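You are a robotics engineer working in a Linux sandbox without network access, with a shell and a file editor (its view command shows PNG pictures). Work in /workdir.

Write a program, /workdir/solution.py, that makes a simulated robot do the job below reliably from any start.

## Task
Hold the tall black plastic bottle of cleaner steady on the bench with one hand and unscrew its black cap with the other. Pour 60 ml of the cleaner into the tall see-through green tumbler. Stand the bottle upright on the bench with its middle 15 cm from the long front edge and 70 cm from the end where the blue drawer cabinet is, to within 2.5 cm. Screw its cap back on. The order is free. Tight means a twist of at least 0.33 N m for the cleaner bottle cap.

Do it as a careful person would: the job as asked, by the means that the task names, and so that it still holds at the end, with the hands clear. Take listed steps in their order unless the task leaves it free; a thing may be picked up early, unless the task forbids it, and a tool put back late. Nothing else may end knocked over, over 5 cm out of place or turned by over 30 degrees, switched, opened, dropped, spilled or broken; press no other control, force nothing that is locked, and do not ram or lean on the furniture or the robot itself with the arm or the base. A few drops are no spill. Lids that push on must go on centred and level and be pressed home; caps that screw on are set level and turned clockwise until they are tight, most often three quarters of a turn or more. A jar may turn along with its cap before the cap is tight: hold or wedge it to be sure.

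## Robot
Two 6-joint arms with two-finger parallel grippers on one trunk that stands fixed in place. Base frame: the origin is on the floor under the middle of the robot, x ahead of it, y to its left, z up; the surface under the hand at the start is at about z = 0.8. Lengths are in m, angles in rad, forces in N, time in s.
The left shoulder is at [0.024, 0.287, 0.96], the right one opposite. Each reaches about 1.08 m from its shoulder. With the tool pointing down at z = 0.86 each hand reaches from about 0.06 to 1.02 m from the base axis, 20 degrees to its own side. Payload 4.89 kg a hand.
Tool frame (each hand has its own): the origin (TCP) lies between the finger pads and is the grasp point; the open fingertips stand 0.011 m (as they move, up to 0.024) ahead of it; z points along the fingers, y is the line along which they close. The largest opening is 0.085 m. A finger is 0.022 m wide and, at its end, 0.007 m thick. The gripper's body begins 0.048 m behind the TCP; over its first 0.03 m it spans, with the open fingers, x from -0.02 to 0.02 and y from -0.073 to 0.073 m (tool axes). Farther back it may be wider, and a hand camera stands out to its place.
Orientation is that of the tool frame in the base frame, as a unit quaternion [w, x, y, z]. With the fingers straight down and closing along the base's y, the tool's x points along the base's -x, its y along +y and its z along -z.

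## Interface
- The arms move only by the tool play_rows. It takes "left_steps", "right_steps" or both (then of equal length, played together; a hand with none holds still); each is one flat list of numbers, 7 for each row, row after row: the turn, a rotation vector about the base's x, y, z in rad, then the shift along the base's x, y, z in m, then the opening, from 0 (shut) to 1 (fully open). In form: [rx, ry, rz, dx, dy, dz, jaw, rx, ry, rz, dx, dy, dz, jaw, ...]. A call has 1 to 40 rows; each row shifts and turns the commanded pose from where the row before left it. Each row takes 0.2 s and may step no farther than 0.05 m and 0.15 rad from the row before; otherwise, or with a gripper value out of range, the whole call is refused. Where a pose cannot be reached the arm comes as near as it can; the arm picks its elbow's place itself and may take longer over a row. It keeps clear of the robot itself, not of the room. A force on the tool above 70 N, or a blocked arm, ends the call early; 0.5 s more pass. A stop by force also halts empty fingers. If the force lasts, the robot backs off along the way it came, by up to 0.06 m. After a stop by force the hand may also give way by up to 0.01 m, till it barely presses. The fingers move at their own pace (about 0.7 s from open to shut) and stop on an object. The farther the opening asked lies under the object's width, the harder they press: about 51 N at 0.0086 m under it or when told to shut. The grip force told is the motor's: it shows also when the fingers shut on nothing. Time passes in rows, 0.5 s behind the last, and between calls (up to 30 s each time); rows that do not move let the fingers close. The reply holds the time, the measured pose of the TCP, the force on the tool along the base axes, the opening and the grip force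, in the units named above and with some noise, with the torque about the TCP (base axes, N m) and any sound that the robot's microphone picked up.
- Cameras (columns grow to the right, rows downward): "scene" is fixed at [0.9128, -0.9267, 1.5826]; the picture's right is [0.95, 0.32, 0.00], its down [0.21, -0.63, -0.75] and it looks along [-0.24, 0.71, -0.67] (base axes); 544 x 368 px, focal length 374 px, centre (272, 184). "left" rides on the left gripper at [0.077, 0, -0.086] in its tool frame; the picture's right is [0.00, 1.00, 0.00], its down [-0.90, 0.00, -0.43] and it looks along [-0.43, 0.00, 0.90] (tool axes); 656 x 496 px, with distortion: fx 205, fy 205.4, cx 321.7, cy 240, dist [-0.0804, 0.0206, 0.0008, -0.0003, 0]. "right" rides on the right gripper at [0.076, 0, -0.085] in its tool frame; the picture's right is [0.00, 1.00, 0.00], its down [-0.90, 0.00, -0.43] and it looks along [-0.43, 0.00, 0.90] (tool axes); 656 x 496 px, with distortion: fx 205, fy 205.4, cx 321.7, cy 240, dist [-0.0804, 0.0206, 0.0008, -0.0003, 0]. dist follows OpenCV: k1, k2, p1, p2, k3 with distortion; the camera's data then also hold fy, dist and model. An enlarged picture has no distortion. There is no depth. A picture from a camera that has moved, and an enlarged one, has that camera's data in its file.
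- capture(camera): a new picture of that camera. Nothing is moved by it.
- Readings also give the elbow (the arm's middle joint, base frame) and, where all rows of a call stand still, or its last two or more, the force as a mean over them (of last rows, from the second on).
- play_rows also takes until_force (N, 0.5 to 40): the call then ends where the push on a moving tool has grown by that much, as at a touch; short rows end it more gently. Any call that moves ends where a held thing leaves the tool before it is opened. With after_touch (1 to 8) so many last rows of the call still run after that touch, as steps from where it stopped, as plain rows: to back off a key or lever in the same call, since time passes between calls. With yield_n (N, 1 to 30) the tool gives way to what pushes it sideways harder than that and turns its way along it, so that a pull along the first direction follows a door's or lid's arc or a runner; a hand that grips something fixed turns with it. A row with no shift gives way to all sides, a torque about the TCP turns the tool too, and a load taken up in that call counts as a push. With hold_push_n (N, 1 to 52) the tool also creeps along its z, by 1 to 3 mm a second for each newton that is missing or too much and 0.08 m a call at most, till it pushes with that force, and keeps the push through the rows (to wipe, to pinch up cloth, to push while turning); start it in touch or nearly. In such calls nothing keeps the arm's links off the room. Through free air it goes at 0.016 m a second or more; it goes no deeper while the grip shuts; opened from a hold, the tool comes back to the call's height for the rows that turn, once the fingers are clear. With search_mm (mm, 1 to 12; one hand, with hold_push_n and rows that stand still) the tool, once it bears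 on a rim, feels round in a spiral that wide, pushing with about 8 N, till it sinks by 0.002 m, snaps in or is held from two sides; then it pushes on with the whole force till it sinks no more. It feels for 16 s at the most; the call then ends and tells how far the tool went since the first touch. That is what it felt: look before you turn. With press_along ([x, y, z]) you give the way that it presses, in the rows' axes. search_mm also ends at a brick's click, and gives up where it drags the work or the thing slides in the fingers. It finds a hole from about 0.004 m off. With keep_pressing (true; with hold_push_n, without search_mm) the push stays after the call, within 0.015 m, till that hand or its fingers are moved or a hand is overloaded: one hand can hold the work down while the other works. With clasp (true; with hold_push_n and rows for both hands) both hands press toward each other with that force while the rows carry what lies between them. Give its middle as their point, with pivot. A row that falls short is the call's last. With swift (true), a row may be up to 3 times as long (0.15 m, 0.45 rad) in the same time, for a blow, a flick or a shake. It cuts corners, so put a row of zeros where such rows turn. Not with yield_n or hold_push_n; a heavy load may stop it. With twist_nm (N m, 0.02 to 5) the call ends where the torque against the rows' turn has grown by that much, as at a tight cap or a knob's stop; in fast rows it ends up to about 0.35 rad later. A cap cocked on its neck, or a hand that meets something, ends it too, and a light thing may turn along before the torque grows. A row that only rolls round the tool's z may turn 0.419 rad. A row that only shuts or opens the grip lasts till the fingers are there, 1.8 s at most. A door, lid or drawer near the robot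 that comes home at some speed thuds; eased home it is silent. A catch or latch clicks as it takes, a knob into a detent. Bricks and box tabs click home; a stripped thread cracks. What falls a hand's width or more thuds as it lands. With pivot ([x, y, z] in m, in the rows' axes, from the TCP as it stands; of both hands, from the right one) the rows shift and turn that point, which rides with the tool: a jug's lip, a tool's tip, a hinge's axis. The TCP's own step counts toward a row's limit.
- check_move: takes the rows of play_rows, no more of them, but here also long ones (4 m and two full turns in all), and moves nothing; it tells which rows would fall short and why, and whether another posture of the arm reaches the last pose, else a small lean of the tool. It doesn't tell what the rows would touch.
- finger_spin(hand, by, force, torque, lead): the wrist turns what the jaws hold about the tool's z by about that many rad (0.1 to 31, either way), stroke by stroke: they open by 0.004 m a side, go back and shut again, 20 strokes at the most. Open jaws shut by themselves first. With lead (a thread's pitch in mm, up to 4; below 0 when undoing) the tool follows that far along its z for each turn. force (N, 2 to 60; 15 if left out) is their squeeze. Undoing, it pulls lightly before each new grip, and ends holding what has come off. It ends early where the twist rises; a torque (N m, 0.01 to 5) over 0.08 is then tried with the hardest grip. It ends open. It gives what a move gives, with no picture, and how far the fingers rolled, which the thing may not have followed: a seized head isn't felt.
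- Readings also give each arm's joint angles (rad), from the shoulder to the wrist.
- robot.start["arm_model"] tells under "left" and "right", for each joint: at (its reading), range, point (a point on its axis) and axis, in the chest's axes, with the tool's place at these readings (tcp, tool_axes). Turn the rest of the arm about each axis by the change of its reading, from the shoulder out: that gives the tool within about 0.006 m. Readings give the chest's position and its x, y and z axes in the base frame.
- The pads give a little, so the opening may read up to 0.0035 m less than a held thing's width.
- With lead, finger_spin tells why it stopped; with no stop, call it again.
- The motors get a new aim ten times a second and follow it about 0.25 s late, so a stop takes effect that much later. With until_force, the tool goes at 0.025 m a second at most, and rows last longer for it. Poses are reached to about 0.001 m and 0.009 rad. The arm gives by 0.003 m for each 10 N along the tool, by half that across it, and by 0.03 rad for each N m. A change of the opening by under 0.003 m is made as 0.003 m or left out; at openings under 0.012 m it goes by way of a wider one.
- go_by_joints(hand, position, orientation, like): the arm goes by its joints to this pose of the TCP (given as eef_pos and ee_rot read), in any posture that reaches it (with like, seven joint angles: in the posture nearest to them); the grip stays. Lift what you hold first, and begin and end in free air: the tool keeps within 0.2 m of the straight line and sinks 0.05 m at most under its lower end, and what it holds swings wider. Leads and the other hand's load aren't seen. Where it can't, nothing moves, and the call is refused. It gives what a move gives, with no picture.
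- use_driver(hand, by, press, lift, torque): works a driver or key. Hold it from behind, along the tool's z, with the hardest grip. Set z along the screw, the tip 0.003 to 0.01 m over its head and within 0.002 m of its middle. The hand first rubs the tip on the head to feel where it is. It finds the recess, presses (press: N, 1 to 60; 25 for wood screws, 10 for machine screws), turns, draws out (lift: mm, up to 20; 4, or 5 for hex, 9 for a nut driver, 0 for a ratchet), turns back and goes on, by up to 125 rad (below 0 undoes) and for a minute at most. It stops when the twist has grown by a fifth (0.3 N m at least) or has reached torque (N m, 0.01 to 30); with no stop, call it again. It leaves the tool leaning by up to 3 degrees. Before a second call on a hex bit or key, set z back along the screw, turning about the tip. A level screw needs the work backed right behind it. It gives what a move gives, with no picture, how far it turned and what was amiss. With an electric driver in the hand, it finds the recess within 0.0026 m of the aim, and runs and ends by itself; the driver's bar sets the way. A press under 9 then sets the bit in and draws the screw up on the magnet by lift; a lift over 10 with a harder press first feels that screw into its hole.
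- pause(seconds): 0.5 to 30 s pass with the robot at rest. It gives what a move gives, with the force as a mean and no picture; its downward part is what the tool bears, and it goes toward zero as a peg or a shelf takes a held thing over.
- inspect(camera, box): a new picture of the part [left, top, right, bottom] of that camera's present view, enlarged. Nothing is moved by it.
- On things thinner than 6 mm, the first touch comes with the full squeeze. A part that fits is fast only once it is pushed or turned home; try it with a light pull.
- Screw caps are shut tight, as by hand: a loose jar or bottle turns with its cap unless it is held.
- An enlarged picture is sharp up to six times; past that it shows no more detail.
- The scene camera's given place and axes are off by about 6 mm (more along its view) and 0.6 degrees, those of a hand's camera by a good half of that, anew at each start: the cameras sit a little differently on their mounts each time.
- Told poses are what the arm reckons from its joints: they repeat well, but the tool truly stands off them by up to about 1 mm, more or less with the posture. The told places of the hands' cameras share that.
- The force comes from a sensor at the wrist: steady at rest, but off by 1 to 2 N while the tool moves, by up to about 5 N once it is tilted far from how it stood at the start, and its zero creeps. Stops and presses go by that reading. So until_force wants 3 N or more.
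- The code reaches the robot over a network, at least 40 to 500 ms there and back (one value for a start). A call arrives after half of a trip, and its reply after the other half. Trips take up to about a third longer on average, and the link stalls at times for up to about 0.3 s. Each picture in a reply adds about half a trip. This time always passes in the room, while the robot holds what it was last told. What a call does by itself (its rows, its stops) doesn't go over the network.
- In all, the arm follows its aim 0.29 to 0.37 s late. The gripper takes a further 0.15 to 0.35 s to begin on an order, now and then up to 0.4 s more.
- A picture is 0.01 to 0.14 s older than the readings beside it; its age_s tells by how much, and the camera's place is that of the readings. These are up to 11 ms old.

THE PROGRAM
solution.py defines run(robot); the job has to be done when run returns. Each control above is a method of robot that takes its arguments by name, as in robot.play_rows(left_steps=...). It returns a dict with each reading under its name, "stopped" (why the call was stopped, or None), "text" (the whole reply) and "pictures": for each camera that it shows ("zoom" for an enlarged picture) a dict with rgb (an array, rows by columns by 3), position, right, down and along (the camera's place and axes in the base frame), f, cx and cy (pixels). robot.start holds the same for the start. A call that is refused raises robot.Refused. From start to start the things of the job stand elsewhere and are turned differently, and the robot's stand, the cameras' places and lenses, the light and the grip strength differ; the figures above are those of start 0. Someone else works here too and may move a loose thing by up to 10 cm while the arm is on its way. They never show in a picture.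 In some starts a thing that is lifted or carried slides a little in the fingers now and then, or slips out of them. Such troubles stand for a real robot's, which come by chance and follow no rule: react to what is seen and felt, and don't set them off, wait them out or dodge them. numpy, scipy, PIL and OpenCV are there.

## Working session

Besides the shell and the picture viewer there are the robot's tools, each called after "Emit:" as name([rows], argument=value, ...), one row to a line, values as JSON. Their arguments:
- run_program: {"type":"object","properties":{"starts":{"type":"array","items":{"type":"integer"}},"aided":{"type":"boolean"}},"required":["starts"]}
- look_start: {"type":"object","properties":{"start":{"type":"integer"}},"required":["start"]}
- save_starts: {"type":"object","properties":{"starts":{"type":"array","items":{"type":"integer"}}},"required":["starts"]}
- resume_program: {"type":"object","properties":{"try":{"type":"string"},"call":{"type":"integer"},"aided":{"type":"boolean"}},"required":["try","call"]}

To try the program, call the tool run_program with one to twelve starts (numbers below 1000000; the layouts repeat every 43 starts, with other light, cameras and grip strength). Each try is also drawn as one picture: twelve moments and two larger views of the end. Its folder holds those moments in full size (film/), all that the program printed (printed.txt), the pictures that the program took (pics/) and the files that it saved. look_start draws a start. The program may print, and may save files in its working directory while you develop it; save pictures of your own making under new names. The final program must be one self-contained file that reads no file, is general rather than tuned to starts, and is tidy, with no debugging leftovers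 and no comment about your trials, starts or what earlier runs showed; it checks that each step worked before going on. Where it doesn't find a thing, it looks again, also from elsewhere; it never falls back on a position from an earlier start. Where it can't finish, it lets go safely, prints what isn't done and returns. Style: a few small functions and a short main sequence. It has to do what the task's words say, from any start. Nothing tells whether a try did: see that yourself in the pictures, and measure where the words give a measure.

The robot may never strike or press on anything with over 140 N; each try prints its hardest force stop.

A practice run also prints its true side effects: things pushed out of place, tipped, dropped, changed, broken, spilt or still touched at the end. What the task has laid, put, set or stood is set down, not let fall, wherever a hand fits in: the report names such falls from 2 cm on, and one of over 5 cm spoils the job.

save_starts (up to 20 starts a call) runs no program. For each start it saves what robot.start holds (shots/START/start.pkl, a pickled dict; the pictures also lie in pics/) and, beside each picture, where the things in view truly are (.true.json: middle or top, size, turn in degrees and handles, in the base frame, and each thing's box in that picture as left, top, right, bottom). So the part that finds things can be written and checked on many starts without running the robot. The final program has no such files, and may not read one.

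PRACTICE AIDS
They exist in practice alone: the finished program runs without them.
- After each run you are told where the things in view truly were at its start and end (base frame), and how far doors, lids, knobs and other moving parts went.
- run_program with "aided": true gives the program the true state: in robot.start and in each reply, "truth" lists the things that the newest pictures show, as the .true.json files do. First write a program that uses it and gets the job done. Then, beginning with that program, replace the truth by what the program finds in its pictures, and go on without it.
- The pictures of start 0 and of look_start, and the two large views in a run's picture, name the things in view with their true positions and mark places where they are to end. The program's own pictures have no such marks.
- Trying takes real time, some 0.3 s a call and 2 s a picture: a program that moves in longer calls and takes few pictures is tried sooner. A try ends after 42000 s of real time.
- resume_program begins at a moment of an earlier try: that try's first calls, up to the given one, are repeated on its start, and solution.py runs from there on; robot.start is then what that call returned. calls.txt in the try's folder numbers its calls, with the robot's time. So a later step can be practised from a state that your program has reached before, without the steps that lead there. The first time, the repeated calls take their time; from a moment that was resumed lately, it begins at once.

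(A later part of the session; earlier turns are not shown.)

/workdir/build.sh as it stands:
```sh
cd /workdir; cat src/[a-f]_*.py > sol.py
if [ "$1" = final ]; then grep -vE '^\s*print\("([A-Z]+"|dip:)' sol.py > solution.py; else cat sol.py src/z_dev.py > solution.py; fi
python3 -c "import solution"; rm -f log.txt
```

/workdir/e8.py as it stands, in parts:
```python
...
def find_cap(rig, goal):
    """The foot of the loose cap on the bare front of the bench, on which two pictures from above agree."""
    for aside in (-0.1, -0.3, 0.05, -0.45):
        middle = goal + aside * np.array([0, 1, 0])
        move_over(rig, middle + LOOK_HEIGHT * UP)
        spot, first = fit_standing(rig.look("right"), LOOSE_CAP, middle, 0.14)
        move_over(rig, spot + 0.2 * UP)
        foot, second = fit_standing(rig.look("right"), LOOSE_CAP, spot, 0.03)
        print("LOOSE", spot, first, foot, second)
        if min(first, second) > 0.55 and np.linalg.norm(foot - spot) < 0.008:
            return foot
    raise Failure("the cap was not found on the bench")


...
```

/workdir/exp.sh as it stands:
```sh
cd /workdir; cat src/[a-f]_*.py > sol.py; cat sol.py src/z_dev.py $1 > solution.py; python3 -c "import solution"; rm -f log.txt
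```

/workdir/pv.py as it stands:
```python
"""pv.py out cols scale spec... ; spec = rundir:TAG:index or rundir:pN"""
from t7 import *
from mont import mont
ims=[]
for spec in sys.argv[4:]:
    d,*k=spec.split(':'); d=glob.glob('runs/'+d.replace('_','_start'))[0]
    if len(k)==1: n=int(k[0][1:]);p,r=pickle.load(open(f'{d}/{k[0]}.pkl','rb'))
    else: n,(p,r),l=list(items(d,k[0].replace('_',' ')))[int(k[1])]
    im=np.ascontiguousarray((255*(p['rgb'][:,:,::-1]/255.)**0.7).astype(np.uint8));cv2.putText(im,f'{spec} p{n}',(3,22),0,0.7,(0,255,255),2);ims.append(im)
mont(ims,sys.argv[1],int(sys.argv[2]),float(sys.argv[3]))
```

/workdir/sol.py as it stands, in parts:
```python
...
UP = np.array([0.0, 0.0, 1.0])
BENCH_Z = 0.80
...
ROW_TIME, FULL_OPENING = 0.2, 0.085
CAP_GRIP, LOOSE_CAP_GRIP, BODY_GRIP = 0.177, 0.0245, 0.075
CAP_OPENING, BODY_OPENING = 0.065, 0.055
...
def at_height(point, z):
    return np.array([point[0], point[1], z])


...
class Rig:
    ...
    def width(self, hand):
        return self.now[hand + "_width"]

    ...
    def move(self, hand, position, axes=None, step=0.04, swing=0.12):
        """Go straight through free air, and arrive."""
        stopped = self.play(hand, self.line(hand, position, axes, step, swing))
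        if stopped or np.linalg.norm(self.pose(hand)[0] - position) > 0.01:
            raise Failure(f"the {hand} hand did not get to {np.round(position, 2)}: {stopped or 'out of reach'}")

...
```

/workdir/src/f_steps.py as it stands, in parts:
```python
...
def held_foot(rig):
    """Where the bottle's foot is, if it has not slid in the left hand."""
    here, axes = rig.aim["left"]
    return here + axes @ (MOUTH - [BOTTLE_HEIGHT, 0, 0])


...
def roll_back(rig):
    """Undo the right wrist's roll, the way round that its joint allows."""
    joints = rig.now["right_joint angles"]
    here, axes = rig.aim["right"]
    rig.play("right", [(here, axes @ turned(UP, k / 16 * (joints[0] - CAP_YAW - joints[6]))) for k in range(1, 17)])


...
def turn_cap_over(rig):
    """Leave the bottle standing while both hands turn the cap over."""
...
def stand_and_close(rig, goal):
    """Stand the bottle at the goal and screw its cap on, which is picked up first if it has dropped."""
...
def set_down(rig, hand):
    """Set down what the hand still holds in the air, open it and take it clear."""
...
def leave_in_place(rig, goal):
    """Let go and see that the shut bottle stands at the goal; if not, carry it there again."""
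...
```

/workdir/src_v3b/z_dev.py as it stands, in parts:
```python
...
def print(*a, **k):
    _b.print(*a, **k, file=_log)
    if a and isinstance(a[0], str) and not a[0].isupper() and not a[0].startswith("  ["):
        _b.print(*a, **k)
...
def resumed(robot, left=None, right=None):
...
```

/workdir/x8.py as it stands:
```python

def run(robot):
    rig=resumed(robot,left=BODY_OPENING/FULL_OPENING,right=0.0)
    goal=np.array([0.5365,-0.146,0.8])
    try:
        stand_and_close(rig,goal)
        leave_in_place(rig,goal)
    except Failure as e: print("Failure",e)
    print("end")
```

```bash
cd /workdir && sed -i 's/min(first, second) > 0.55/min(first, second) > 0.28/' src/f_steps.py && sh exp.sh x8.py && python3 pv.py v/a.png 2 0.9 033_32:p6 033_32:p8
```

```text
(no output)
```

View /workdir/v/a.png

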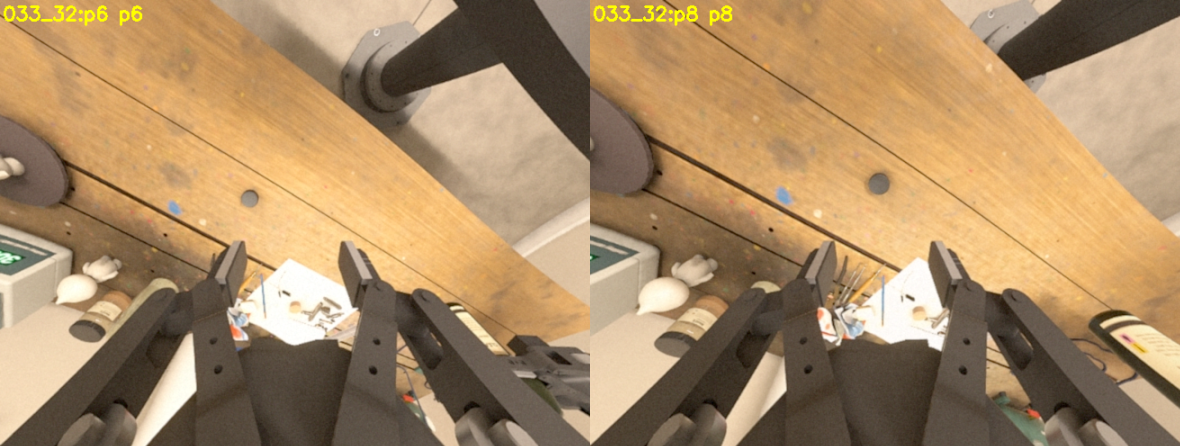

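Emit:
resume_program(try="029_start32", call=93, aided=true)

```text
start 32: the program ran to its end; ended at 262 s after 20 calls; force stops 0; side effects: none; picture: runs/034_start32/film.png
truly, at the start (base frame, m): cleaner bottle middle [0.605, -0.007, 0.882], turned 43.0 degrees; rinse tumbler middle [0.947, 0.119, 0.846], turned -90.0 degrees; front bench strip top [0.53, -0.05, 0.8], turned -90.0 degrees; cleaner bottle cap middle [0.605, -0.007, 0.962], turned 43.0 degrees
truly, at the end (base frame, m): cleaner bottle middle [0.536, -0.147, 0.882], turned 45.0 degrees; rinse tumbler middle [0.947, 0.119, 0.846], turned -90.0 degrees; front bench strip top [0.53, -0.05, 0.8], turned -90.0 degrees; cleaner bottle cap middle [0.536, -0.147, 0.962], turned 44.0 degrees; airbrush handle middle [0.757, 0.024, 0.806], turned -6.0 degrees; big cleaning brush middle [0.789, -0.13, 0.804], turned -4.0 degrees; small cleaning brush middle [0.774, -0.117, 0.803], turned -51.0 degrees; airbrush body middle [0.806, 0.003, 0.808], turned 101.0 degrees; air valve middle [0.786, 0.069, 0.806], turned 51.0 degrees; small plastic cup middle [0.817, -0.052, 0.816], turned -90.0 degrees; paper towel middle [0.825, -0.031, 0.803], its own corners [[0.7, 0.106, 0.8], [0.697, -0.148, 0.8], [0.949, -0.177, 0.8], [0.944, 0.09, 0.833]], 100% lying open; needle guide middle [0.829, 0.061, 0.803], turned -174.0 degrees; wooden clay tool middle [0.824, -0.199, 0.805], turned -94.0 degrees; blue paintbrush middle [0.839, -0.136, 0.803], turned -58.0 degrees; steel pick middle [0.831, -0.217, 0.803], turned -85.0 degrees; sculpting spatula middle [0.839, -0.227, 0.802], turned -84.0 degrees
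truly, parts that move: pliers handle turns from 0 (shut) to 28 (open) degrees: -0 at the start, -0 to -0 on the way, -0 at the end
end
```

```bash
cd /workdir && sed -E "s/'tumbler': \([^)]*\), //" $(ls -d runs/03*_start32 | tail -1)/log.txt | cut -c1-170
```

```text
STAND [ 0.0008 -0.0008  0.0001]
SEATED [-0.0011 -0.0003  0.0034] [0. 0. 0.]
SIDEWAYS [-1.3 -8.6  5. ]
  [9 t=248.6 finger_spin stopped: the twist at the wrist rose to the torque asked for]
SPIN the twist at the wrist rose to the torque asked for 6.144 [ 0.5367 -0.1474  0.975 ] 0.0481 0.0644
  [p16 t=259.3 right {' bottle': ([0.536, -0.147, 0.882], 0), 'tle cap': ([0.536, -0.147, 0.962], 0)}]
BOTTLE [ 0.535  -0.1455  0.8   ] 0.54337907
end
```

```bash
cd /workdir && grep -n -A2 "come off" runs/029_start37/log.txt | head -3 | cut -c1-100; grep -A2 "come off" runs/029_start34/log.txt | head -1 | cut -c1-100; cat > x9.py <<'E'

def run(robot):
    rig=resumed(robot,left=BODY_OPENING/FULL_OPENING,right=0.0)
    goal=at_height(held_foot(rig),BENCH_Z)
    try:
        rig.move("right",goal+(CAP_GRIP+0.03)*UP,step=0.008); roll_back(rig)
        turn_cap_over(rig); print("turned",rig.width("right"))
        set_down(rig,"right")
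        stand_and_close(rig,goal)
        leave_in_place(rig,goal)
    except Failure as e: print("Failure",e)
    print("end")
E
sh exp.sh x9.py
```

```text
31:  [90 t=160.7 finger_spin stopped: it has come off its thread and is still held]
32:SPIN it has come off its thread and is still held -8.552 [ 0.4367 -0.2005  0.9866] 0.0319 0.0624
33-  [p96 t=176.7 left ]
  [90 t=152.2 finger_spin stopped: it has come off its thread and is still held]
```

Emit:
resume_program(try="029_start37", call=90, aided=true)

```text
start 37: the program ran to its end; ended at 578 s after 139 calls; force stops 0; side effects: none; picture: runs/035_start37/film.png
truly, at the start (base frame, m): cleaner bottle middle [0.465, -0.033, 0.882], turned -166.0 degrees; rinse tumbler middle [0.847, 0.068, 0.846], turned -90.0 degrees; front bench strip top [0.43, -0.1, 0.8], turned -90.0 degrees; cleaner bottle cap middle [0.465, -0.033, 0.962], turned -166.0 degrees; needle case middle [0.734, 0.094, 0.808], turned 69.0 degrees; air valve middle [0.686, 0.019, 0.806], turned 51.0 degrees; airbrush handle middle [0.657, -0.026, 0.806], turned -6.0 degrees; green paint jar cap middle [0.847, 0.136, 0.872], turned -15.0 degrees; needle guide middle [0.729, 0.011, 0.803], turned -174.0 degrees; airbrush body middle [0.706, -0.047, 0.808], turned 101.0 degrees; teal paint bottle cap middle [0.889, 0.111, 0.897], turned -90.0 degrees; blue paint bottle cap middle [0.865, 0.245, 0.865], turned -90.0 degrees; green paint jar middle [0.847, 0.136, 0.837], turned -15.0 degrees
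truly, at the end (base frame, m): cleaner bottle middle [0.432, -0.205, 0.882], turned -166.0 degrees; rinse tumbler middle [0.847, 0.068, 0.846], turned -90.0 degrees; front bench strip top [0.43, -0.1, 0.8], turned -90.0 degrees; cleaner bottle cap middle [0.432, -0.205, 0.962], turned 131.0 degrees; airbrush handle middle [0.657, -0.026, 0.806], turned -6.0 degrees; big cleaning brush middle [0.689, -0.18, 0.804], turned -4.0 degrees; small cleaning brush middle [0.674, -0.167, 0.803], turned -51.0 degrees; airbrush body middle [0.706, -0.047, 0.808], turned 101.0 degrees; air valve middle [0.686, 0.019, 0.806], turned 51.0 degrees; small plastic cup middle [0.717, -0.102, 0.816], turned -90.0 degrees; paper towel middle [0.725, -0.082, 0.803], its own corners [[0.6, 0.056, 0.8], [0.597, -0.198, 0.8], [0.849, -0.227, 0.8], [0.844, 0.04, 0.833]], 100% lying open; wooden clay tool middle [0.724, -0.249, 0.805], turned -94.0 degrees; needle guide middle [0.729, 0.011, 0.803], turned -174.0 degrees; blue paintbrush middle [0.739, -0.186, 0.803], turned -58.0 degrees; steel pick middle [0.731, -0.267, 0.803], turned -85.0 degrees; sculpting spatula middle [0.739, -0.278, 0.802], turned -84.0 degrees
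truly, parts that move: turntable plate turns from 0 (shut) to 360 (open) degrees: 0 at the start, 0 to 0 on the way, 0 at the end; spray trigger slides from 0 (shut) to 3 (open) mm: -0 at the start, -0 to -0 on the way, -0 at the end; regulator knob turns from 0 (shut) to 280 (open) degrees: 0 at the start, 0 to 0 on the way, 0 at the end; compressor power key slides from 0 (shut) to 2 (open) mm: -0 at the start, -0 to -0 on the way, -0 at the end; drain lever turns from 0 (shut) to 90 (open) degrees: -0 at the start, -0 to -0 on the way, -0 at the end; pliers handle turns from 0 (shut) to 28 (open) degrees: -0 at the start, -0 to -0 on the way, -0 at the end
turned 0.0319
end
```

```bash
cd /workdir && sed -E "s/'tumbler': \([^)]*\), //" $(ls -d runs/03*_start37 | tail -1)/log.txt | cut -c1-170
```

```text
  [p22 t=219.2 right {' bottle': ([0.436, -0.201, 0.882], 0), 'tle cap': ([0.435, -0.201, 1.037], 180)}]
BOTTLE [ 0.4353 -0.2028  0.8   ] 0.61973023
  [p25 t=223.7 right {' bottle': ([0.436, -0.201, 0.882], 0), 'tle cap': ([0.435, -0.201, 1.037], 180)}]
BOTTLE [ 0.4348 -0.2028  0.8   ] 0.593591
turned 0.0319
  [30 t=247.2 play_rows stopped: stopped in row 23 (right hand): the force on the tool changed by as much as was asked; the commanded pose now lies on the row's line, as 
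  [p38 t=265.4 right {' bottle': ([0.478, 0.128, 1.007], 0), 'tle cap': ([0.436, -0.381, 0.806], 180)}]
  [p40 t=267.6 right {' bottle': ([0.478, 0.128, 1.007], 0), 'tle cap': ([0.436, -0.381, 0.806], 180)}]
LOOSE [ 0.4358 -0.3823  0.8   ] 0.7748674 [ 0.4348 -0.3833  0.8   ] 0.73991036
STAND [0.0441 0.3293 0.125 ]
  [50 t=296.1 play_rows stopped: stopped in row 5 (left hand): the force on the tool changed by as much as was asked; the commanded pose now lies on the row's line, as fa
  [p54 t=303.2 right {' bottle': ([0.434, -0.202, 0.882], 0), 'tle cap': ([0.436, -0.201, 1.032], 180)}]
BOTTLE [ 0.4334 -0.2036  0.8   ] 0.63748455
  [p57 t=306.0 right {' bottle': ([0.434, -0.202, 0.882], 0), 'tle cap': ([0.436, -0.201, 1.032], 180)}]
BOTTLE [ 0.4334 -0.2036  0.8   ] 0.5929807
STAND [-0.0025 -0.0033  0.    ]
SEATED [ 0.0066 -0.0022  0.0117] [0. 0. 0.]
SIDEWAYS [-0.4 -0.5  1.4]
SEATED [ 0.0095 -0.0021  0.0116] [0.004 0.    0.   ]
SIDEWAYS [-0.   0.   0.6]
SEATED [0.0064 0.0024 0.0118] [0.    0.004 0.   ]
SIDEWAYS [ 0.2 -1.3  0.6]
SEATED [ 0.0004 -0.0028  0.0118] [-0.004  0.     0.   ]
SIDEWAYS [-0.  -0.5  0.6]
SEATED [ 0.0052 -0.0055  0.0117] [-0.    -0.004  0.   ]
SIDEWAYS [-0.4 -1.1  1.3]
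  [p114 t=497.9 right {' bottle': ([0.433, -0.203, 0.882], 0), 'tle cap': ([0.435, -0.204, 1.036], 0)}]
BOTTLE [ 0.4329 -0.2046  0.8   ] 0.61736876
  [p117 t=502.3 right {' bottle': ([0.433, -0.203, 0.882], 0), 'tle cap': ([0.435, -0.204, 1.036], 0)}]
BOTTLE [ 0.4329 -0.2046  0.8   ] 0.589201
STAND [-0.003  -0.0043  0.    ]
  [121 t=516.9 play_rows stopped: stopped in row 12 (right hand): it sank and bears again, or is held from two sides; the commanded pose is now the measured one]
SEATED [-0.0021 -0.001  -0.0012] [0. 0. 0.]
SIDEWAYS [ 0.  -5.8  5.9]
  [128 t=565.9 finger_spin stopped: the twist at the wrist rose to the torque asked for]
SPIN the twist at the wrist rose to the torque asked for 6.946 [ 0.4325 -0.2046  0.9784] 0.0475 0.0624
  [p135 t=576.0 right {' bottle': ([0.432, -0.205, 0.882], 0), 'tle cap': ([0.432, -0.205, 0.962], 0)}]
BOTTLE [ 0.4318 -0.2063  0.8   ] 0.6286591
end
```

```bash
cd /workdir && sh build.sh && rm -rf src_v4 && cp -r src src_v4 && wc -l solution.py
```

```text
1060 solution.py
```

Emit:
run_program(starts=[38,39,40,41,42,44,45,61,67,71,74,75], aided=false)

```text
start 38: the program ran to its end; ended at 360 s after 163 calls; force stops 0; side effects: none; picture: runs/036_start38/film.png
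truly, at the start (base frame, m): cleaner bottle middle [0.649, 0.033, 0.882], turned -137.0 degrees; rinse tumbler middle [1.047, 0.168, 0.846], turned -90.0 degrees; front bench strip top [0.63, 0.0, 0.8], turned -90.0 degrees; cleaner bottle cap middle [0.649, 0.033, 0.962], turned -137.0 degrees
truly, at the end (base frame, m): cleaner bottle middle [0.633, -0.104, 0.882], turned -130.0 degrees; rinse tumbler middle [1.047, 0.168, 0.846], turned -90.0 degrees; front bench strip top [0.63, 0.0, 0.8], turned -90.0 degrees; cleaner bottle cap middle [0.633, -0.104, 0.962], turned -116.0 degrees; airbrush handle middle [0.857, 0.074, 0.806], turned -6.0 degrees; big cleaning brush middle [0.889, -0.08, 0.804], turned -4.0 degrees; airbrush body middle [0.906, 0.053, 0.808], turned 101.0 degrees; air valve middle [0.886, 0.119, 0.806], turned 51.0 degrees; small plastic cup middle [0.917, -0.002, 0.816], turned -90.0 degrees; paper towel middle [0.925, 0.018, 0.803], its own corners [[0.8, 0.156, 0.8], [0.797, -0.098, 0.8], [1.049, -0.127, 0.8], [1.044, 0.14, 0.833]], 100% lying open; wooden clay tool middle [0.924, -0.149, 0.805], turned -94.0 degrees; needle guide middle [0.929, 0.111, 0.803], turned -174.0 degrees; blue paintbrush middle [0.939, -0.086, 0.803], turned -58.0 degrees; steel pick middle [0.931, -0.167, 0.803], turned -85.0 degrees; sculpting spatula middle [0.939, -0.178, 0.802], turned -84.0 degrees; needle case middle [0.934, 0.194, 0.808], turned 69.0 degrees
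truly, parts that move: turntable plate turns from 0 (shut) to 360 (open) degrees: 0 at the start, 0 to 0 on the way, 0 at the end; spray trigger slides from 0 (shut) to 3 (open) mm: -0 at the start, -0 to -0 on the way, -0 at the end; pliers handle turns from 0 (shut) to 28 (open) degrees: -0 at the start, -0 to -0 on the way, -0 at the end
dip: volume 265 expected 30.0 level None
dip: volume 223 expected 28.0 level 56.09817030620936
dip: volume 203 expected 3.4 level 58.79233751207622
Poured 59 ml.
Done.

start 39: the program ran to its end; ended at 530 s after 291 calls; force stops 0; side effects: none; picture: runs/036_start39/film.png
truly, at the start (base frame, m): cleaner bottle middle [0.554, 0.069, 0.882], turned -14.0 degrees; rinse tumbler middle [0.897, 0.168, 0.846], turned -90.0 degrees; front bench strip top [0.48, 0.0, 0.8], turned -90.0 degrees; cleaner bottle cap middle [0.554, 0.069, 0.962], turned -14.0 degrees
truly, at the end (base frame, m): cleaner bottle middle [0.489, -0.104, 0.882], turned -21.0 degrees; rinse tumbler middle [0.897, 0.168, 0.846], turned -90.0 degrees; front bench strip top [0.48, 0.0, 0.8], turned -90.0 degrees; cleaner bottle cap middle [0.489, -0.104, 0.962], turned -17.0 degrees; airbrush handle middle [0.707, 0.074, 0.806], turned -6.0 degrees; big cleaning brush middle [0.739, -0.08, 0.804], turned -4.0 degrees; airbrush body middle [0.756, 0.053, 0.808], turned 101.0 degrees; air valve middle [0.736, 0.119, 0.806], turned 51.0 degrees; small plastic cup middle [0.767, -0.002, 0.816], turned -90.0 degrees; paper towel middle [0.775, 0.018, 0.802], its own corners [[0.65, 0.156, 0.8], [0.647, -0.098, 0.8], [0.899, -0.127, 0.8], [0.893, 0.14, 0.833]], 100% lying open; wooden clay tool middle [0.774, -0.149, 0.805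], turned -94.0 degrees; needle guide middle [0.779, 0.111, 0.803], turned -174.0 degrees; blue paintbrush middle [0.789, -0.086, 0.803], turned -58.0 degrees; steel pick middle [0.781, -0.167, 0.803], turned -85.0 degrees; sculpting spatula middle [0.789, -0.178, 0.802], turned -84.0 degrees; needle case middle [0.784, 0.194, 0.808], turned 69.0 degrees
truly, parts that move: turntable plate turns from 0 (shut) to 360 (open) degrees: 0 at the start, 0 to 0 on the way, 0 at the end; regulator knob turns from 0 (shut) to 280 (open) degrees: 0 at the start, 0 to 0 on the way, 0 at the end; spray trigger slides from 0 (shut) to 3 (open) mm: -0 at the start, -0 to -0 on the way, -0 at the end; pliers handle turns from 0 (shut) to 28 (open) degrees: -0 at the start, -0 to -0 on the way, -0 at the end
Taking the bottle again: the right hand lost its hold.
Taking the bottle again: the right hand lost its hold.
Taking the bottle again: the bottle's neck is not where it should be in the left hand.
dip: volume 200 expected 30.0 level None
dip: volume 159 expected 28.0 level 43.208297618607
dip: volume 131 expected 16.3 level 61.25076529522108
Poured 61 ml.
Done.

start 40: the program ran to its end; ended at 333 s after 148 calls; force stops 0; side effects: none; picture: runs/036_start40/film.png
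truly, at the start (base frame, m): cleaner bottle middle [0.563, -0.018, 0.882], turned 144.0 degrees; rinse tumbler middle [0.947, 0.118, 0.846], turned -90.0 degrees; front bench strip top [0.53, -0.05, 0.8], turned -90.0 degrees; cleaner bottle cap middle [0.563, -0.018, 0.962], turned 144.0 degrees
truly, at the end (base frame, m): cleaner bottle middle [0.539, -0.154, 0.882], turned 153.0 degrees; rinse tumbler middle [0.947, 0.118, 0.846], turned -90.0 degrees; front bench strip top [0.53, -0.05, 0.8], turned -90.0 degrees; cleaner bottle cap middle [0.539, -0.154, 0.962], turned 134.0 degrees; airbrush handle middle [0.757, 0.024, 0.806], turned -6.0 degrees; big cleaning brush middle [0.789, -0.13, 0.804], turned -4.0 degrees; small cleaning brush middle [0.774, -0.117, 0.803], turned -51.0 degrees; airbrush body middle [0.806, 0.003, 0.808], turned 101.0 degrees; air valve middle [0.786, 0.069, 0.806], turned 51.0 degrees; small plastic cup middle [0.817, -0.052, 0.816], turned -90.0 degrees; paper towel middle [0.825, -0.032, 0.803], its own corners [[0.7, 0.106, 0.8], [0.697, -0.148, 0.8], [0.949, -0.177, 0.8], [0.944, 0.09, 0.833]], 100% lying open; wooden clay tool middle [0.824, -0.199, 0.805], turned -94.0 degrees; needle guide middle [0.829, 0.061, 0.803], turned -174.0 degrees; blue paintbrush middle [0.839, -0.136, 0.803], turned -58.0 degrees; steel pick middle [0.831, -0.217, 0.803], turned -85.0 degrees; sculpting spatula middle [0.839, -0.228, 0.802], turned -84.0 degrees
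truly, parts that move: turntable plate turns from 0 (shut) to 360 (open) degrees: 0 at the start, 0 to 0 on the way, 0 at the end; pliers handle turns from 0 (shut) to 28 (open) degrees: -0 at the start, -0 to -0 on the way, -0 at the end; regulator knob turns from 0 (shut) to 280 (open) degrees: 0 at the start, 0 to 0 on the way, 0 at the end; spray trigger slides from 0 (shut) to 3 (open) mm: -0 at the start, -0 to -0 on the way, -0 at the end
dip: volume 244 expected 30.0 level 29.207162872298046
dip: volume 214 expected 30.3 level 59.06391641411805
Poured 59 ml.
Done.

start 41: the program ran to its end; ended at 426 s after 187 calls; force stops 0; side effects: none; picture: runs/036_start41/film.png
truly, at the start (base frame, m): cleaner bottle middle [0.564, 0.006, 0.882], turned 147.0 degrees; rinse tumbler middle [0.947, 0.118, 0.846], turned -90.0 degrees; front bench strip top [0.53, -0.05, 0.8], turned -90.0 degrees; cleaner bottle cap middle [0.564, 0.006, 0.962], turned 147.0 degrees
truly, at the end (base frame, m): cleaner bottle middle [0.536, -0.157, 0.882], turned 158.0 degrees; rinse tumbler middle [0.947, 0.118, 0.846], turned -90.0 degrees; front bench strip top [0.53, -0.05, 0.8], turned -90.0 degrees; cleaner bottle cap middle [0.536, -0.157, 0.962], turned 133.0 degrees; airbrush handle middle [0.757, 0.024, 0.806], turned -6.0 degrees; big cleaning brush middle [0.789, -0.13, 0.804], turned -4.0 degrees; airbrush body middle [0.806, 0.003, 0.808], turned 101.0 degrees; air valve middle [0.786, 0.069, 0.806], turned 51.0 degrees; small plastic cup middle [0.817, -0.052, 0.816], turned -90.0 degrees; paper towel middle [0.825, -0.032, 0.803], its own corners [[0.7, 0.106, 0.8], [0.697, -0.148, 0.8], [0.949, -0.177, 0.8], [0.944, 0.09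, 0.833]], 100% lying open; wooden clay tool middle [0.824, -0.199, 0.805], turned -94.0 degrees; needle guide middle [0.829, 0.061, 0.803], turned -174.0 degrees; blue paintbrush middle [0.839, -0.136, 0.803], turned -58.0 degrees; steel pick middle [0.831, -0.217, 0.803], turned -85.0 degrees; sculpting spatula middle [0.839, -0.228, 0.802], turned -84.0 degrees; needle case middle [0.834, 0.144, 0.808], turned 69.0 degrees
truly, parts that move: turntable plate turns from 0 (shut) to 360 (open) degrees: 0 at the start, 0 to 0 on the way, 0 at the end; regulator knob turns from 0 (shut) to 280 (open) degrees: 0 at the start, 0 to 0 on the way, 0 at the end; spray trigger slides from 0 (shut) to 3 (open) mm: -0 at the start, -0 to -0 on the way, -0 at the end; pliers handle turns from 0 (shut) to 28 (open) degrees: -0 at the start, -0 to -0 on the way, -0 at the end
Taking the bottle again: the bottle's neck is not where it should be in the left hand.
dip: volume 220 expected 30.0 level None
dip: volume 179 expected 28.0 level 48.505240656390356
dip: volume 154 expected 11.0 level 57.97996355313125
Poured 58 ml.
Done.

start 42: the program ran to its end; ended at 316 s after 151 calls; force stops 0; side effects: none; picture: runs/036_start42/film.png
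truly, at the start (base frame, m): cleaner bottle middle [0.521, 0.035, 0.882], turned 160.0 degrees; rinse tumbler middle [0.897, 0.168, 0.846], turned -90.0 degrees; front bench strip top [0.48, 0.0, 0.8], turned -90.0 degrees; cleaner bottle cap middle [0.521, 0.035, 0.962], turned 160.0 degrees; spray trigger middle [0.775, 0.6, 0.897], slid to -0.0 (shut 0.0, open 0.003); whole airbrush middle [0.765, 0.6, 0.877], turned -90.0 degrees; needle case middle [0.784, 0.194, 0.808], turned 69.0 degrees; green paint jar cap middle [0.897, 0.236, 0.872], turned -15.0 degrees; blue paint bottle cap middle [0.915, 0.345, 0.865], turned -90.0 degrees; regulator knob middle [0.941, 0.55, 0.984], turned to 0.0 degrees (shut 0.0, open 280.0); air valve middle [0.736, 0.119, 0.806], turned 51.0 degrees; teal paint bottle cap middle [0.939, 0.211, 0.897], turned -90.0 degrees; air hose middle [0.745, 0.597, 0.813]; red paint bottle cap middle [0.945, 0.295, 0.865], turned -90.0 degrees; green paint jar middle [0.897, 0.236, 0.837], turned -15.0 degrees; blue paint bottle middle [0.915, 0.345, 0.834], turned -90.0 degrees
truly, at the end (base frame, m): cleaner bottle middle [0.491, -0.103, 0.882], turned 158.0 degrees; rinse tumbler middle [0.897, 0.168, 0.846], turned -90.0 degrees; front bench strip top [0.48, 0.0, 0.8], turned -90.0 degrees; cleaner bottle cap middle [0.491, -0.103, 0.962], turned 148.0 degrees; airbrush handle middle [0.707, 0.074, 0.806], turned -6.0 degrees; big cleaning brush middle [0.739, -0.08, 0.804], turned -4.0 degrees; small cleaning brush middle [0.724, -0.067, 0.803], turned -51.0 degrees; airbrush body middle [0.756, 0.053, 0.808], turned 101.0 degrees; air valve middle [0.736, 0.119, 0.806], turned 51.0 degrees; small plastic cup middle [0.767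, -0.002, 0.816], turned -90.0 degrees; paper towel middle [0.775, 0.018, 0.803], its own corners [[0.65, 0.156, 0.8], [0.647, -0.098, 0.8], [0.899, -0.127, 0.8], [0.894, 0.14, 0.833]], 100% lying open; needle guide middle [0.779, 0.111, 0.803], turned -174.0 degrees; wooden clay tool middle [0.774, -0.149, 0.805], turned -94.0 degrees; blue paintbrush middle [0.789, -0.086, 0.803], turned -58.0 degrees; steel pick middle [0.781, -0.167, 0.803], turned -85.0 degrees; sculpting spatula middle [0.789, -0.178, 0.802], turned -84.0 degrees
truly, parts that move: spray trigger slides from 0 (shut) to 3 (open) mm: -0 at the start, -0 to -0 on the way, -0 at the end; regulator knob turns from 0 (shut) to 280 (open) degrees: 0 at the start, 0 to 0 on the way, 0 at the end; turntable plate turns from 0 (shut) to 360 (open) degrees: 0 at the start, 0 to 0 on the way, 0 at the end; pliers handle turns from 0 (shut) to 28 (open) degrees: -0 at the start, -0 to -0 on the way, -0 at the end
dip: volume 249 expected 30.0 level 26.9598833750896
dip: volume 217 expected 32.5 level 59.06391641411805
Poured 59 ml.
Done.

start 44: the program ran to its end; ended at 323 s after 148 calls; force stops 0; side effects: none; picture: runs/036_start44/film.png
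truly, at the start (base frame, m): cleaner bottle middle [0.499, 0.006, 0.882], turned -171.0 degrees; rinse tumbler middle [0.847, 0.118, 0.846], turned -90.0 degrees; front bench strip top [0.43, -0.05, 0.8], turned -90.0 degrees; cleaner bottle cap middle [0.499, 0.006, 0.962], turned -171.0 degrees; spout cap middle [0.818, -0.365, 0.931], turned -90.0 degrees; wooden clay tool middle [0.724, -0.199, 0.805], turned -94.0 degrees; sculpting spatula middle [0.739, -0.228, 0.802], turned -84.0 degrees; steel pick middle [0.731, -0.217, 0.803], turned -85.0 degrees; pliers handle middle [0.754, -0.248, 0.806], turned to -0.0 degrees (shut 0.0, open 28.0); pliers middle [0.747, -0.264, 0.805], turned -73.0 degrees
truly, at the end (base frame, m): cleaner bottle middle [0.441, -0.155, 0.882], turned -169.0 degrees; rinse tumbler middle [0.847, 0.118, 0.846], turned -90.0 degrees; front bench strip top [0.43, -0.05, 0.8], turned -90.0 degrees; cleaner bottle cap middle [0.441, -0.155, 0.962], turned -170.0 degrees; airbrush handle middle [0.657, 0.024, 0.806], turned -6.0 degrees; big cleaning brush middle [0.689, -0.13, 0.804], turned -4.0 degrees; small cleaning brush middle [0.674, -0.117, 0.803], turned -51.0 degrees; airbrush body middle [0.706, 0.003, 0.808], turned 101.0 degrees; air valve middle [0.686, 0.069, 0.806], turned 51.0 degrees; small plastic cup middle [0.717, -0.052, 0.816], turned -90.0 degrees; paper towel middle [0.725, -0.032, 0.802], its own corners [[0.6, 0.106, 0.8], [0.597, -0.148, 0.8], [0.849, -0.177, 0.8], [0.843, 0.09, 0.834]], 100% lying open; wooden clay tool middle [0.724, -0.199, 0.805], turned -94.0 degrees; needle guide middle [0.729, 0.061, 0.803], turned -174.0 degrees; blue paintbrush middle [0.739, -0.136, 0.803], turned -58.0 degrees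; steel pick middle [0.731, -0.217, 0.803], turned -85.0 degrees; sculpting spatula middle [0.739, -0.228, 0.802], turned -84.0 degrees
truly, parts that move: pliers handle turns from 0 (shut) to 28 (open) degrees: -0 at the start, -0 to -0 on the way, -0 at the end; turntable plate turns from 0 (shut) to 360 (open) degrees: 0 at the start, 0 to 0 on the way, 0 at the end; regulator knob turns from 0 (shut) to 280 (open) degrees: 0 at the start, 0 to 0 on the way, 0 at the end; drain lever turns from 0 (shut) to 90 (open) degrees: -0 at the start, -0 to -0 on the way, -0 at the end; spray trigger slides from 0 (shut) to 3 (open) mm: -0 at the start, -0 to -0 on the way, -0 at the end; compressor power key slides from 0 (shut) to 2 (open) mm: -0 at the start, -0 to -0 on the way, -0 at the end
dip: volume 237 expected 30.0 level 34.748037683430205
dip: volume 210 expected 24.8 level 57.97996355313125
Poured 58 ml.
Done.

start 45: the program ran to its end; ended at 591 s after 284 calls; force stops 0; side effects: none; picture: runs/036_start45/film.png
truly, at the start (base frame, m): cleaner bottle middle [0.499, -0.116, 0.882], turned 68.0 degrees; rinse tumbler middle [0.897, 0.019, 0.846], turned -90.0 degrees; front bench strip top [0.48, -0.15, 0.8], turned -90.0 degrees; cleaner bottle cap middle [0.499, -0.116, 0.962], turned 68.0 degrees
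truly, at the end (base frame, m): cleaner bottle middle [0.483, -0.256, 0.882], turned 52.0 degrees; rinse tumbler middle [0.897, 0.019, 0.846], turned -90.0 degrees; front bench strip top [0.48, -0.15, 0.8], turned -90.0 degrees; cleaner bottle cap middle [0.483, -0.256, 0.962], turned -127.0 degrees; airbrush handle middle [0.707, -0.076, 0.806], turned -6.0 degrees; big cleaning brush middle [0.739, -0.23, 0.804], turned -4.0 degrees; small cleaning brush middle [0.724, -0.217, 0.803], turned -51.0 degrees; airbrush body middle [0.756, -0.097, 0.808], turned 101.0 degrees; air valve middle [0.736, -0.031, 0.806], turned 51.0 degrees; small plastic cup middle [0.767, -0.152, 0.816], turned -90.0 degrees; paper towel middle [0.775, -0.131, 0.803], its own corners [[0.65, 0.006, 0.8], [0.647, -0.248, 0.8], [0.899, -0.277, 0.8], [0.894, -0.01, 0.833]], 100% lying open; wooden clay tool middle [0.774, -0.299, 0.805], turned -94.0 degrees; needle guide middle [0.779, -0.039, 0.803], turned -174.0 degrees; blue paintbrush middle [0.789, -0.236, 0.803], turned -58.0 degrees; steel pick middle [0.781, -0.317, 0.803], turned -85.0 degrees; sculpting spatula middle [0.789, -0.327, 0.802], turned -84.0 degrees
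truly, parts that move: turntable plate turns from 0 (shut) to 360 (open) degrees: 0 at the start, 0 to 0 on the way, 0 at the end; spray trigger slides from 0 (shut) to 3 (open) mm: -0 at the start, -0 to -0 on the way, -0 at the end; regulator knob turns from 0 (shut) to 280 (open) degrees: 0 at the start, 0 to 0 on the way, 0 at the end; drain lever turns from 0 (shut) to 90 (open) degrees: -0 at the start, -0 to -0 on the way, -0 at the end; compressor power key slides from 0 (shut) to 2 (open) mm: -0 at the start, -0 to -0 on the way, -0 at the end; pliers handle turns from 0 (shut) to 28 (open) degrees: -0 at the start, -0 to -0 on the way, -0 at the end
Taking the bottle again: the right hand lost its hold.
The cap has to be picked up: the right hand lost its hold.
dip: volume 233 expected 30.0 level 26.514721706252065
dip: volume 201 expected 33.0 level 60.97602424293635
Poured 61 ml.
Done.

start 61: the program ran to its end; ended at 341 s after 148 calls; force stops 0; side effects: none; picture: runs/036_start61/film.png
truly, at the start (base frame, m): cleaner bottle middle [0.536, 0.049, 0.882], turned 130.0 degrees; rinse tumbler middle [0.897, 0.168, 0.846], turned -90.0 degrees; front bench strip top [0.48, 0.0, 0.8], turned -90.0 degrees; cleaner bottle cap middle [0.536, 0.049, 0.962], turned 130.0 degrees; airbrush handle middle [0.707, 0.074, 0.806], turned -6.0 degrees; air valve middle [0.736, 0.119, 0.806], turned 51.0 degrees
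truly, at the end (base frame, m): cleaner bottle middle [0.485, -0.106, 0.882], turned 123.0 degrees; rinse tumbler middle [0.897, 0.168, 0.846], turned -90.0 degrees; front bench strip top [0.48, 0.0, 0.8], turned -90.0 degrees; cleaner bottle cap middle [0.485, -0.106, 0.962], turned 115.0 degrees; airbrush handle middle [0.707, 0.074, 0.806], turned -6.0 degrees; big cleaning brush middle [0.739, -0.08, 0.804], turned -4.0 degrees; small cleaning brush middle [0.724, -0.067, 0.803], turned -51.0 degrees; airbrush body middle [0.756, 0.053, 0.808], turned 101.0 degrees; air valve middle [0.736, 0.119, 0.806], turned 51.0 degrees; small plastic cup middle [0.767, -0.002, 0.816], turned -90.0 degrees; paper towel middle [0.775, 0.018, 0.803], its own corners [[0.65, 0.156, 0.8], [0.647, -0.098, 0.8], [0.899, -0.127, 0.8], [0.894, 0.14, 0.833]], 100% lying open; wooden clay tool middle [0.774, -0.149, 0.805], turned -94.0 degrees; needle guide middle [0.779, 0.111, 0.803], turned -174.0 degrees; blue paintbrush middle [0.789, -0.086, 0.803], turned -58.0 degrees; steel pick middle [0.781, -0.167, 0.803], turned -85.0 degrees; sculpting spatula middle [0.789, -0.178, 0.802], turned -84.0 degrees
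truly, parts that move: turntable plate turns from 0 (shut) to 360 (open) degrees: 0 at the start, 0 to 0 on the way, 0 at the end; spray trigger slides from 0 (shut) to 3 (open) mm: -0 at the start, -0 to -0 on the way, -0 at the end; regulator knob turns from 0 (shut) to 280 (open) degrees: 0 at the start, 0 to 0 on the way, 0 at the end; pliers handle turns from 0 (shut) to 28 (open) degrees: -0 at the start, -0 to -0 on the way, -0 at the end
dip: volume 255 expected 30.0 level 23.438391914966246
dip: volume 221 expected 36.1 level 59.608257307695546
Poured 60 ml.
Done.

start 67: the program ran to its end; ended at 362 s after 148 calls; force stops 0; side effects: none; picture: runs/036_start67/film.png
truly, at the start (base frame, m): cleaner bottle middle [0.563, 0.006, 0.882], turned -95.0 degrees; rinse tumbler middle [0.947, 0.118, 0.846], turned -90.0 degrees; front bench strip top [0.53, -0.05, 0.8], turned -90.0 degrees; cleaner bottle cap middle [0.563, 0.006, 0.962], turned -95.0 degrees; needle case middle [0.834, 0.144, 0.808], turned 69.0 degrees; air valve middle [0.786, 0.069, 0.806], turned 51.0 degrees; airbrush handle middle [0.757, 0.024, 0.806], turned -6.0 degrees; needle guide middle [0.829, 0.061, 0.803], turned -174.0 degrees; green paint jar cap middle [0.947, 0.186, 0.872], turned -15.0 degrees; airbrush body middle [0.806, 0.003, 0.808], turned 101.0 degrees; teal paint bottle cap middle [0.989, 0.161, 0.897], turned -90.0 degrees; blue paint bottle cap middle [0.965, 0.295, 0.865], turned -90.0 degrees; green paint jar middle [0.947, 0.186, 0.837], turned -15.0 degrees
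truly, at the end (base frame, m): cleaner bottle middle [0.54, -0.152, 0.882], turned -94.0 degrees; rinse tumbler middle [0.947, 0.118, 0.846], turned -90.0 degrees; front bench strip top [0.53, -0.05, 0.8], turned -90.0 degrees; cleaner bottle cap middle [0.54, -0.152, 0.962], turned -106.0 degrees; airbrush handle middle [0.757, 0.024, 0.806], turned -6.0 degrees; big cleaning brush middle [0.789, -0.13, 0.804], turned -4.0 degrees; small cleaning brush middle [0.774, -0.117, 0.803], turned -51.0 degrees; airbrush body middle [0.806, 0.003, 0.808], turned 101.0 degrees; air valve middle [0.786, 0.069, 0.806], turned 51.0 degrees; small plastic cup middle [0.817, -0.052, 0.816], turned -90.0 degrees; paper towel middle [0.825, -0.032, 0.803], its own corners [[0.7, 0.106, 0.8], [0.697, -0.148, 0.8], [0.949, -0.177, 0.8], [0.944, 0.09, 0.833]], 100% lying open; needle guide middle [0.829, 0.061, 0.803], turned -174.0 degrees; wooden clay tool middle [0.824, -0.199, 0.805], turned -94.0 degrees; blue paintbrush middle [0.839, -0.136, 0.803], turned -58.0 degrees; steel pick middle [0.831, -0.217, 0.803], turned -85.0 degrees; sculpting spatula middle [0.839, -0.228, 0.802], turned -84.0 degrees
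truly, parts that move: turntable plate turns from 0 (shut) to 360 (open) degrees: 0 at the start, 0 to 0 on the way, 0 at the end; spray trigger slides from 0 (shut) to 3 (open) mm: -0 at the start, -0 to -0 on the way, -0 at the end; regulator knob turns from 0 (shut) to 280 (open) degrees: 0 at the start, 0 to 0 on the way, 0 at the end; pliers handle turns from 0 (shut) to 28 (open) degrees: -0 at the start, -0 to -0 on the way, -0 at the end
dip: volume 177 expected 30.0 level 29.66092901744362
dip: volume 147 expected 29.8 level 59.608257307695546
Poured 60 ml.
Done.

start 71: the program ran to its end; ended at 351 s after 164 calls; force stops 0; side effects: none; picture: runs/036_start71/film.png
truly, at the start (base frame, m): cleaner bottle middle [0.48, -0.064, 0.882], turned 55.0 degrees; rinse tumbler middle [0.897, 0.068, 0.846], turned -90.0 degrees; front bench strip top [0.48, -0.1, 0.8], turned -90.0 degrees; cleaner bottle cap middle [0.48, -0.064, 0.962], turned 55.0 degrees
truly, at the end (base frame, m): cleaner bottle middle [0.485, -0.2, 0.882], turned 51.0 degrees; rinse tumbler middle [0.897, 0.068, 0.846], turned -90.0 degrees; front bench strip top [0.48, -0.1, 0.8], turned -90.0 degrees; cleaner bottle cap middle [0.485, -0.2, 0.962], turned 38.0 degrees; airbrush handle middle [0.707, -0.026, 0.806], turned -6.0 degrees; big cleaning brush middle [0.739, -0.18, 0.804], turned -4.0 degrees; small cleaning brush middle [0.724, -0.167, 0.803], turned -51.0 degrees; airbrush body middle [0.756, -0.047, 0.808], turned 101.0 degrees; air valve middle [0.736, 0.019, 0.806], turned 51.0 degrees; small plastic cup middle [0.767, -0.103, 0.816], turned -110.0 degrees; paper towel middle [0.775, -0.082, 0.803], its own corners [[0.65, 0.056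, 0.8], [0.647, -0.198, 0.8], [0.899, -0.227, 0.8], [0.894, 0.04, 0.833]], 100% lying open; needle guide middle [0.779, 0.011, 0.803], turned -174.0 degrees; wooden clay tool middle [0.774, -0.249, 0.805], turned -94.0 degrees; blue paintbrush middle [0.789, -0.186, 0.803], turned -57.0 degrees; steel pick middle [0.781, -0.267, 0.803], turned -85.0 degrees; sculpting spatula middle [0.789, -0.278, 0.802], turned -84.0 degrees
truly, parts that move: turntable plate turns from 0 (shut) to 360 (open) degrees: 0 at the start, 0 to 0 on the way, 0 at the end; spray trigger slides from 0 (shut) to 3 (open) mm: -0 at the start, -0 to -0 on the way, -0 at the end; regulator knob turns from 0 (shut) to 280 (open) degrees: 0 at the start, 0 to 0 on the way, 0 at the end; drain lever turns from 0 (shut) to 90 (open) degrees: -0 at the start, -0 to -0 on the way, -0 at the end; compressor power key slides from 0 (shut) to 2 (open) mm: -0 at the start, -0 to -0 on the way, -0 at the end; pliers handle turns from 0 (shut) to 28 (open) degrees: -0 at the start, -0 to -0 on the way, -0 at the end
dip: volume 289 expected 30.0 level None
dip: volume 247 expected 28.0 level 31.490437346085212
dip: volume 211 expected 28.0 level 62.077368930259176
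Poured 62 ml.
Done.

start 74: the program ran to its end; ended at 382 s after 216 calls; force stops 0; side effects: none; picture: runs/036_start74/film.png
truly, at the start (base frame, m): cleaner bottle middle [0.534, -0.085, 0.882], turned -41.0 degrees; rinse tumbler middle [0.897, 0.018, 0.846], turned -90.0 degrees; front bench strip top [0.48, -0.15, 0.8], turned -90.0 degrees; cleaner bottle cap middle [0.534, -0.085, 0.962], turned -41.0 degrees
truly, at the end (base frame, m): cleaner bottle middle [0.487, -0.244, 0.882], turned -58.0 degrees; rinse tumbler middle [0.897, 0.018, 0.846], turned -90.0 degrees; front bench strip top [0.48, -0.15, 0.8], turned -90.0 degrees; cleaner bottle cap middle [0.487, -0.244, 0.962], turned -58.0 degrees; airbrush handle middle [0.707, -0.076, 0.806], turned -6.0 degrees; big cleaning brush middle [0.739, -0.23, 0.804], turned -4.0 degrees; airbrush body middle [0.756, -0.097, 0.808], turned 101.0 degrees; air valve middle [0.736, -0.031, 0.806], turned 51.0 degrees; small plastic cup middle [0.767, -0.152, 0.816], turned -90.0 degrees; paper towel middle [0.775, -0.132, 0.803], its own corners [[0.65, 0.006, 0.8], [0.647, -0.248, 0.8], [0.899, -0.277, 0.8], [0.894, -0.01, 0.833]], 100% lying open; needle guide middle [0.779, -0.039, 0.803], turned -174.0 degrees; wooden clay tool middle [0.774, -0.299, 0.805], turned -94.0 degrees; blue paintbrush middle [0.789, -0.236, 0.803], turned -58.0 degrees; steel pick middle [0.781, -0.317, 0.803], turned -85.0 degrees; sculpting spatula middle [0.789, -0.328, 0.802], turned -84.0 degrees; needle case middle [0.784, 0.044, 0.808], turned 69.0 degrees
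truly, parts that move: turntable plate turns from 0 (shut) to 360 (open) degrees: 0 at the start, 0 to 0 on the way, 0 at the end; spray trigger slides from 0 (shut) to 3 (open) mm: -0 at the start, -0 to -0 on the way, -0 at the end; regulator knob turns from 0 (shut) to 280 (open) degrees: 0 at the start, 0 to 0 on the way, 0 at the end; drain lever turns from 0 (shut) to 90 (open) degrees: -0 at the start, -0 to -0 on the way, -0 at the end; compressor power key slides from 0 (shut) to 2 (open) mm: -0 at the start, -0 to -0 on the way, -0 at the end; pliers handle turns from 0 (shut) to 28 (open) degrees: -0 at the start, -0 to -0 on the way, -0 at the end
Taking the bottle again: the right hand lost its hold.
dip: volume 238 expected 30.0 level 33.34316548944833
dip: volume 210 expected 26.2 level 60.42773066155519
Poured 60 ml.
Done.

start 75: the program ran to its end; ended at 342 s after 148 calls; force stops 0; side effects: none; picture: runs/036_start75/film.png
truly, at the start (base frame, m): cleaner bottle middle [0.605, -0.007, 0.882], turned 43.0 degrees; rinse tumbler middle [0.947, 0.118, 0.846], turned -90.0 degrees; front bench strip top [0.53, -0.05, 0.8], turned -90.0 degrees; cleaner bottle cap middle [0.605, -0.007, 0.962], turned 43.0 degrees
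truly, at the end (base frame, m): cleaner bottle middle [0.538, -0.149, 0.882], turned 46.0 degrees; rinse tumbler middle [0.947, 0.118, 0.846], turned -90.0 degrees; front bench strip top [0.53, -0.05, 0.8], turned -90.0 degrees; cleaner bottle cap middle [0.538, -0.149, 0.962], turned 34.0 degrees; airbrush handle middle [0.757, 0.024, 0.806], turned -6.0 degrees; big cleaning brush middle [0.789, -0.13, 0.804], turned -4.0 degrees; airbrush body middle [0.806, 0.003, 0.808], turned 101.0 degrees; air valve middle [0.786, 0.069, 0.806], turned 51.0 degrees; small plastic cup middle [0.817, -0.052, 0.816], turned -90.0 degrees; paper towel middle [0.825, -0.032, 0.803], its own corners [[0.7, 0.106, 0.8], [0.697, -0.148, 0.8], [0.949, -0.177, 0.8], [0.944, 0.09, 0.833]], 100% lying open; needle guide middle [0.829, 0.061, 0.803], turned -174.0 degrees; wooden clay tool middle [0.824, -0.199, 0.805], turned -94.0 degrees; blue paintbrush middle [0.839, -0.136, 0.803], turned -58.0 degrees; steel pick middle [0.831, -0.217, 0.803], turned -85.0 degrees; sculpting spatula middle [0.839, -0.228, 0.802], turned -84.0 degrees; needle case middle [0.834, 0.144, 0.808], turned 69.0 degrees
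truly, parts that move: turntable plate turns from 0 (shut) to 360 (open) degrees: 0 at the start, 0 to 0 on the way, 0 at the end; regulator knob turns from 0 (shut) to 280 (open) degrees: 0 at the start, 0 to 0 on the way, 0 at the end; spray trigger slides from 0 (shut) to 3 (open) mm: -0 at the start, -0 to -0 on the way, -0 at the end; pliers handle turns from 0 (shut) to 28 (open) degrees: -0 at the start, -0 to -0 on the way, -0 at the end
dip: volume 214 expected 30.0 level 28.52921256286327
dip: volume 184 expected 31.0 level 58.79233751207622
Poured 59 ml.
Done.
```

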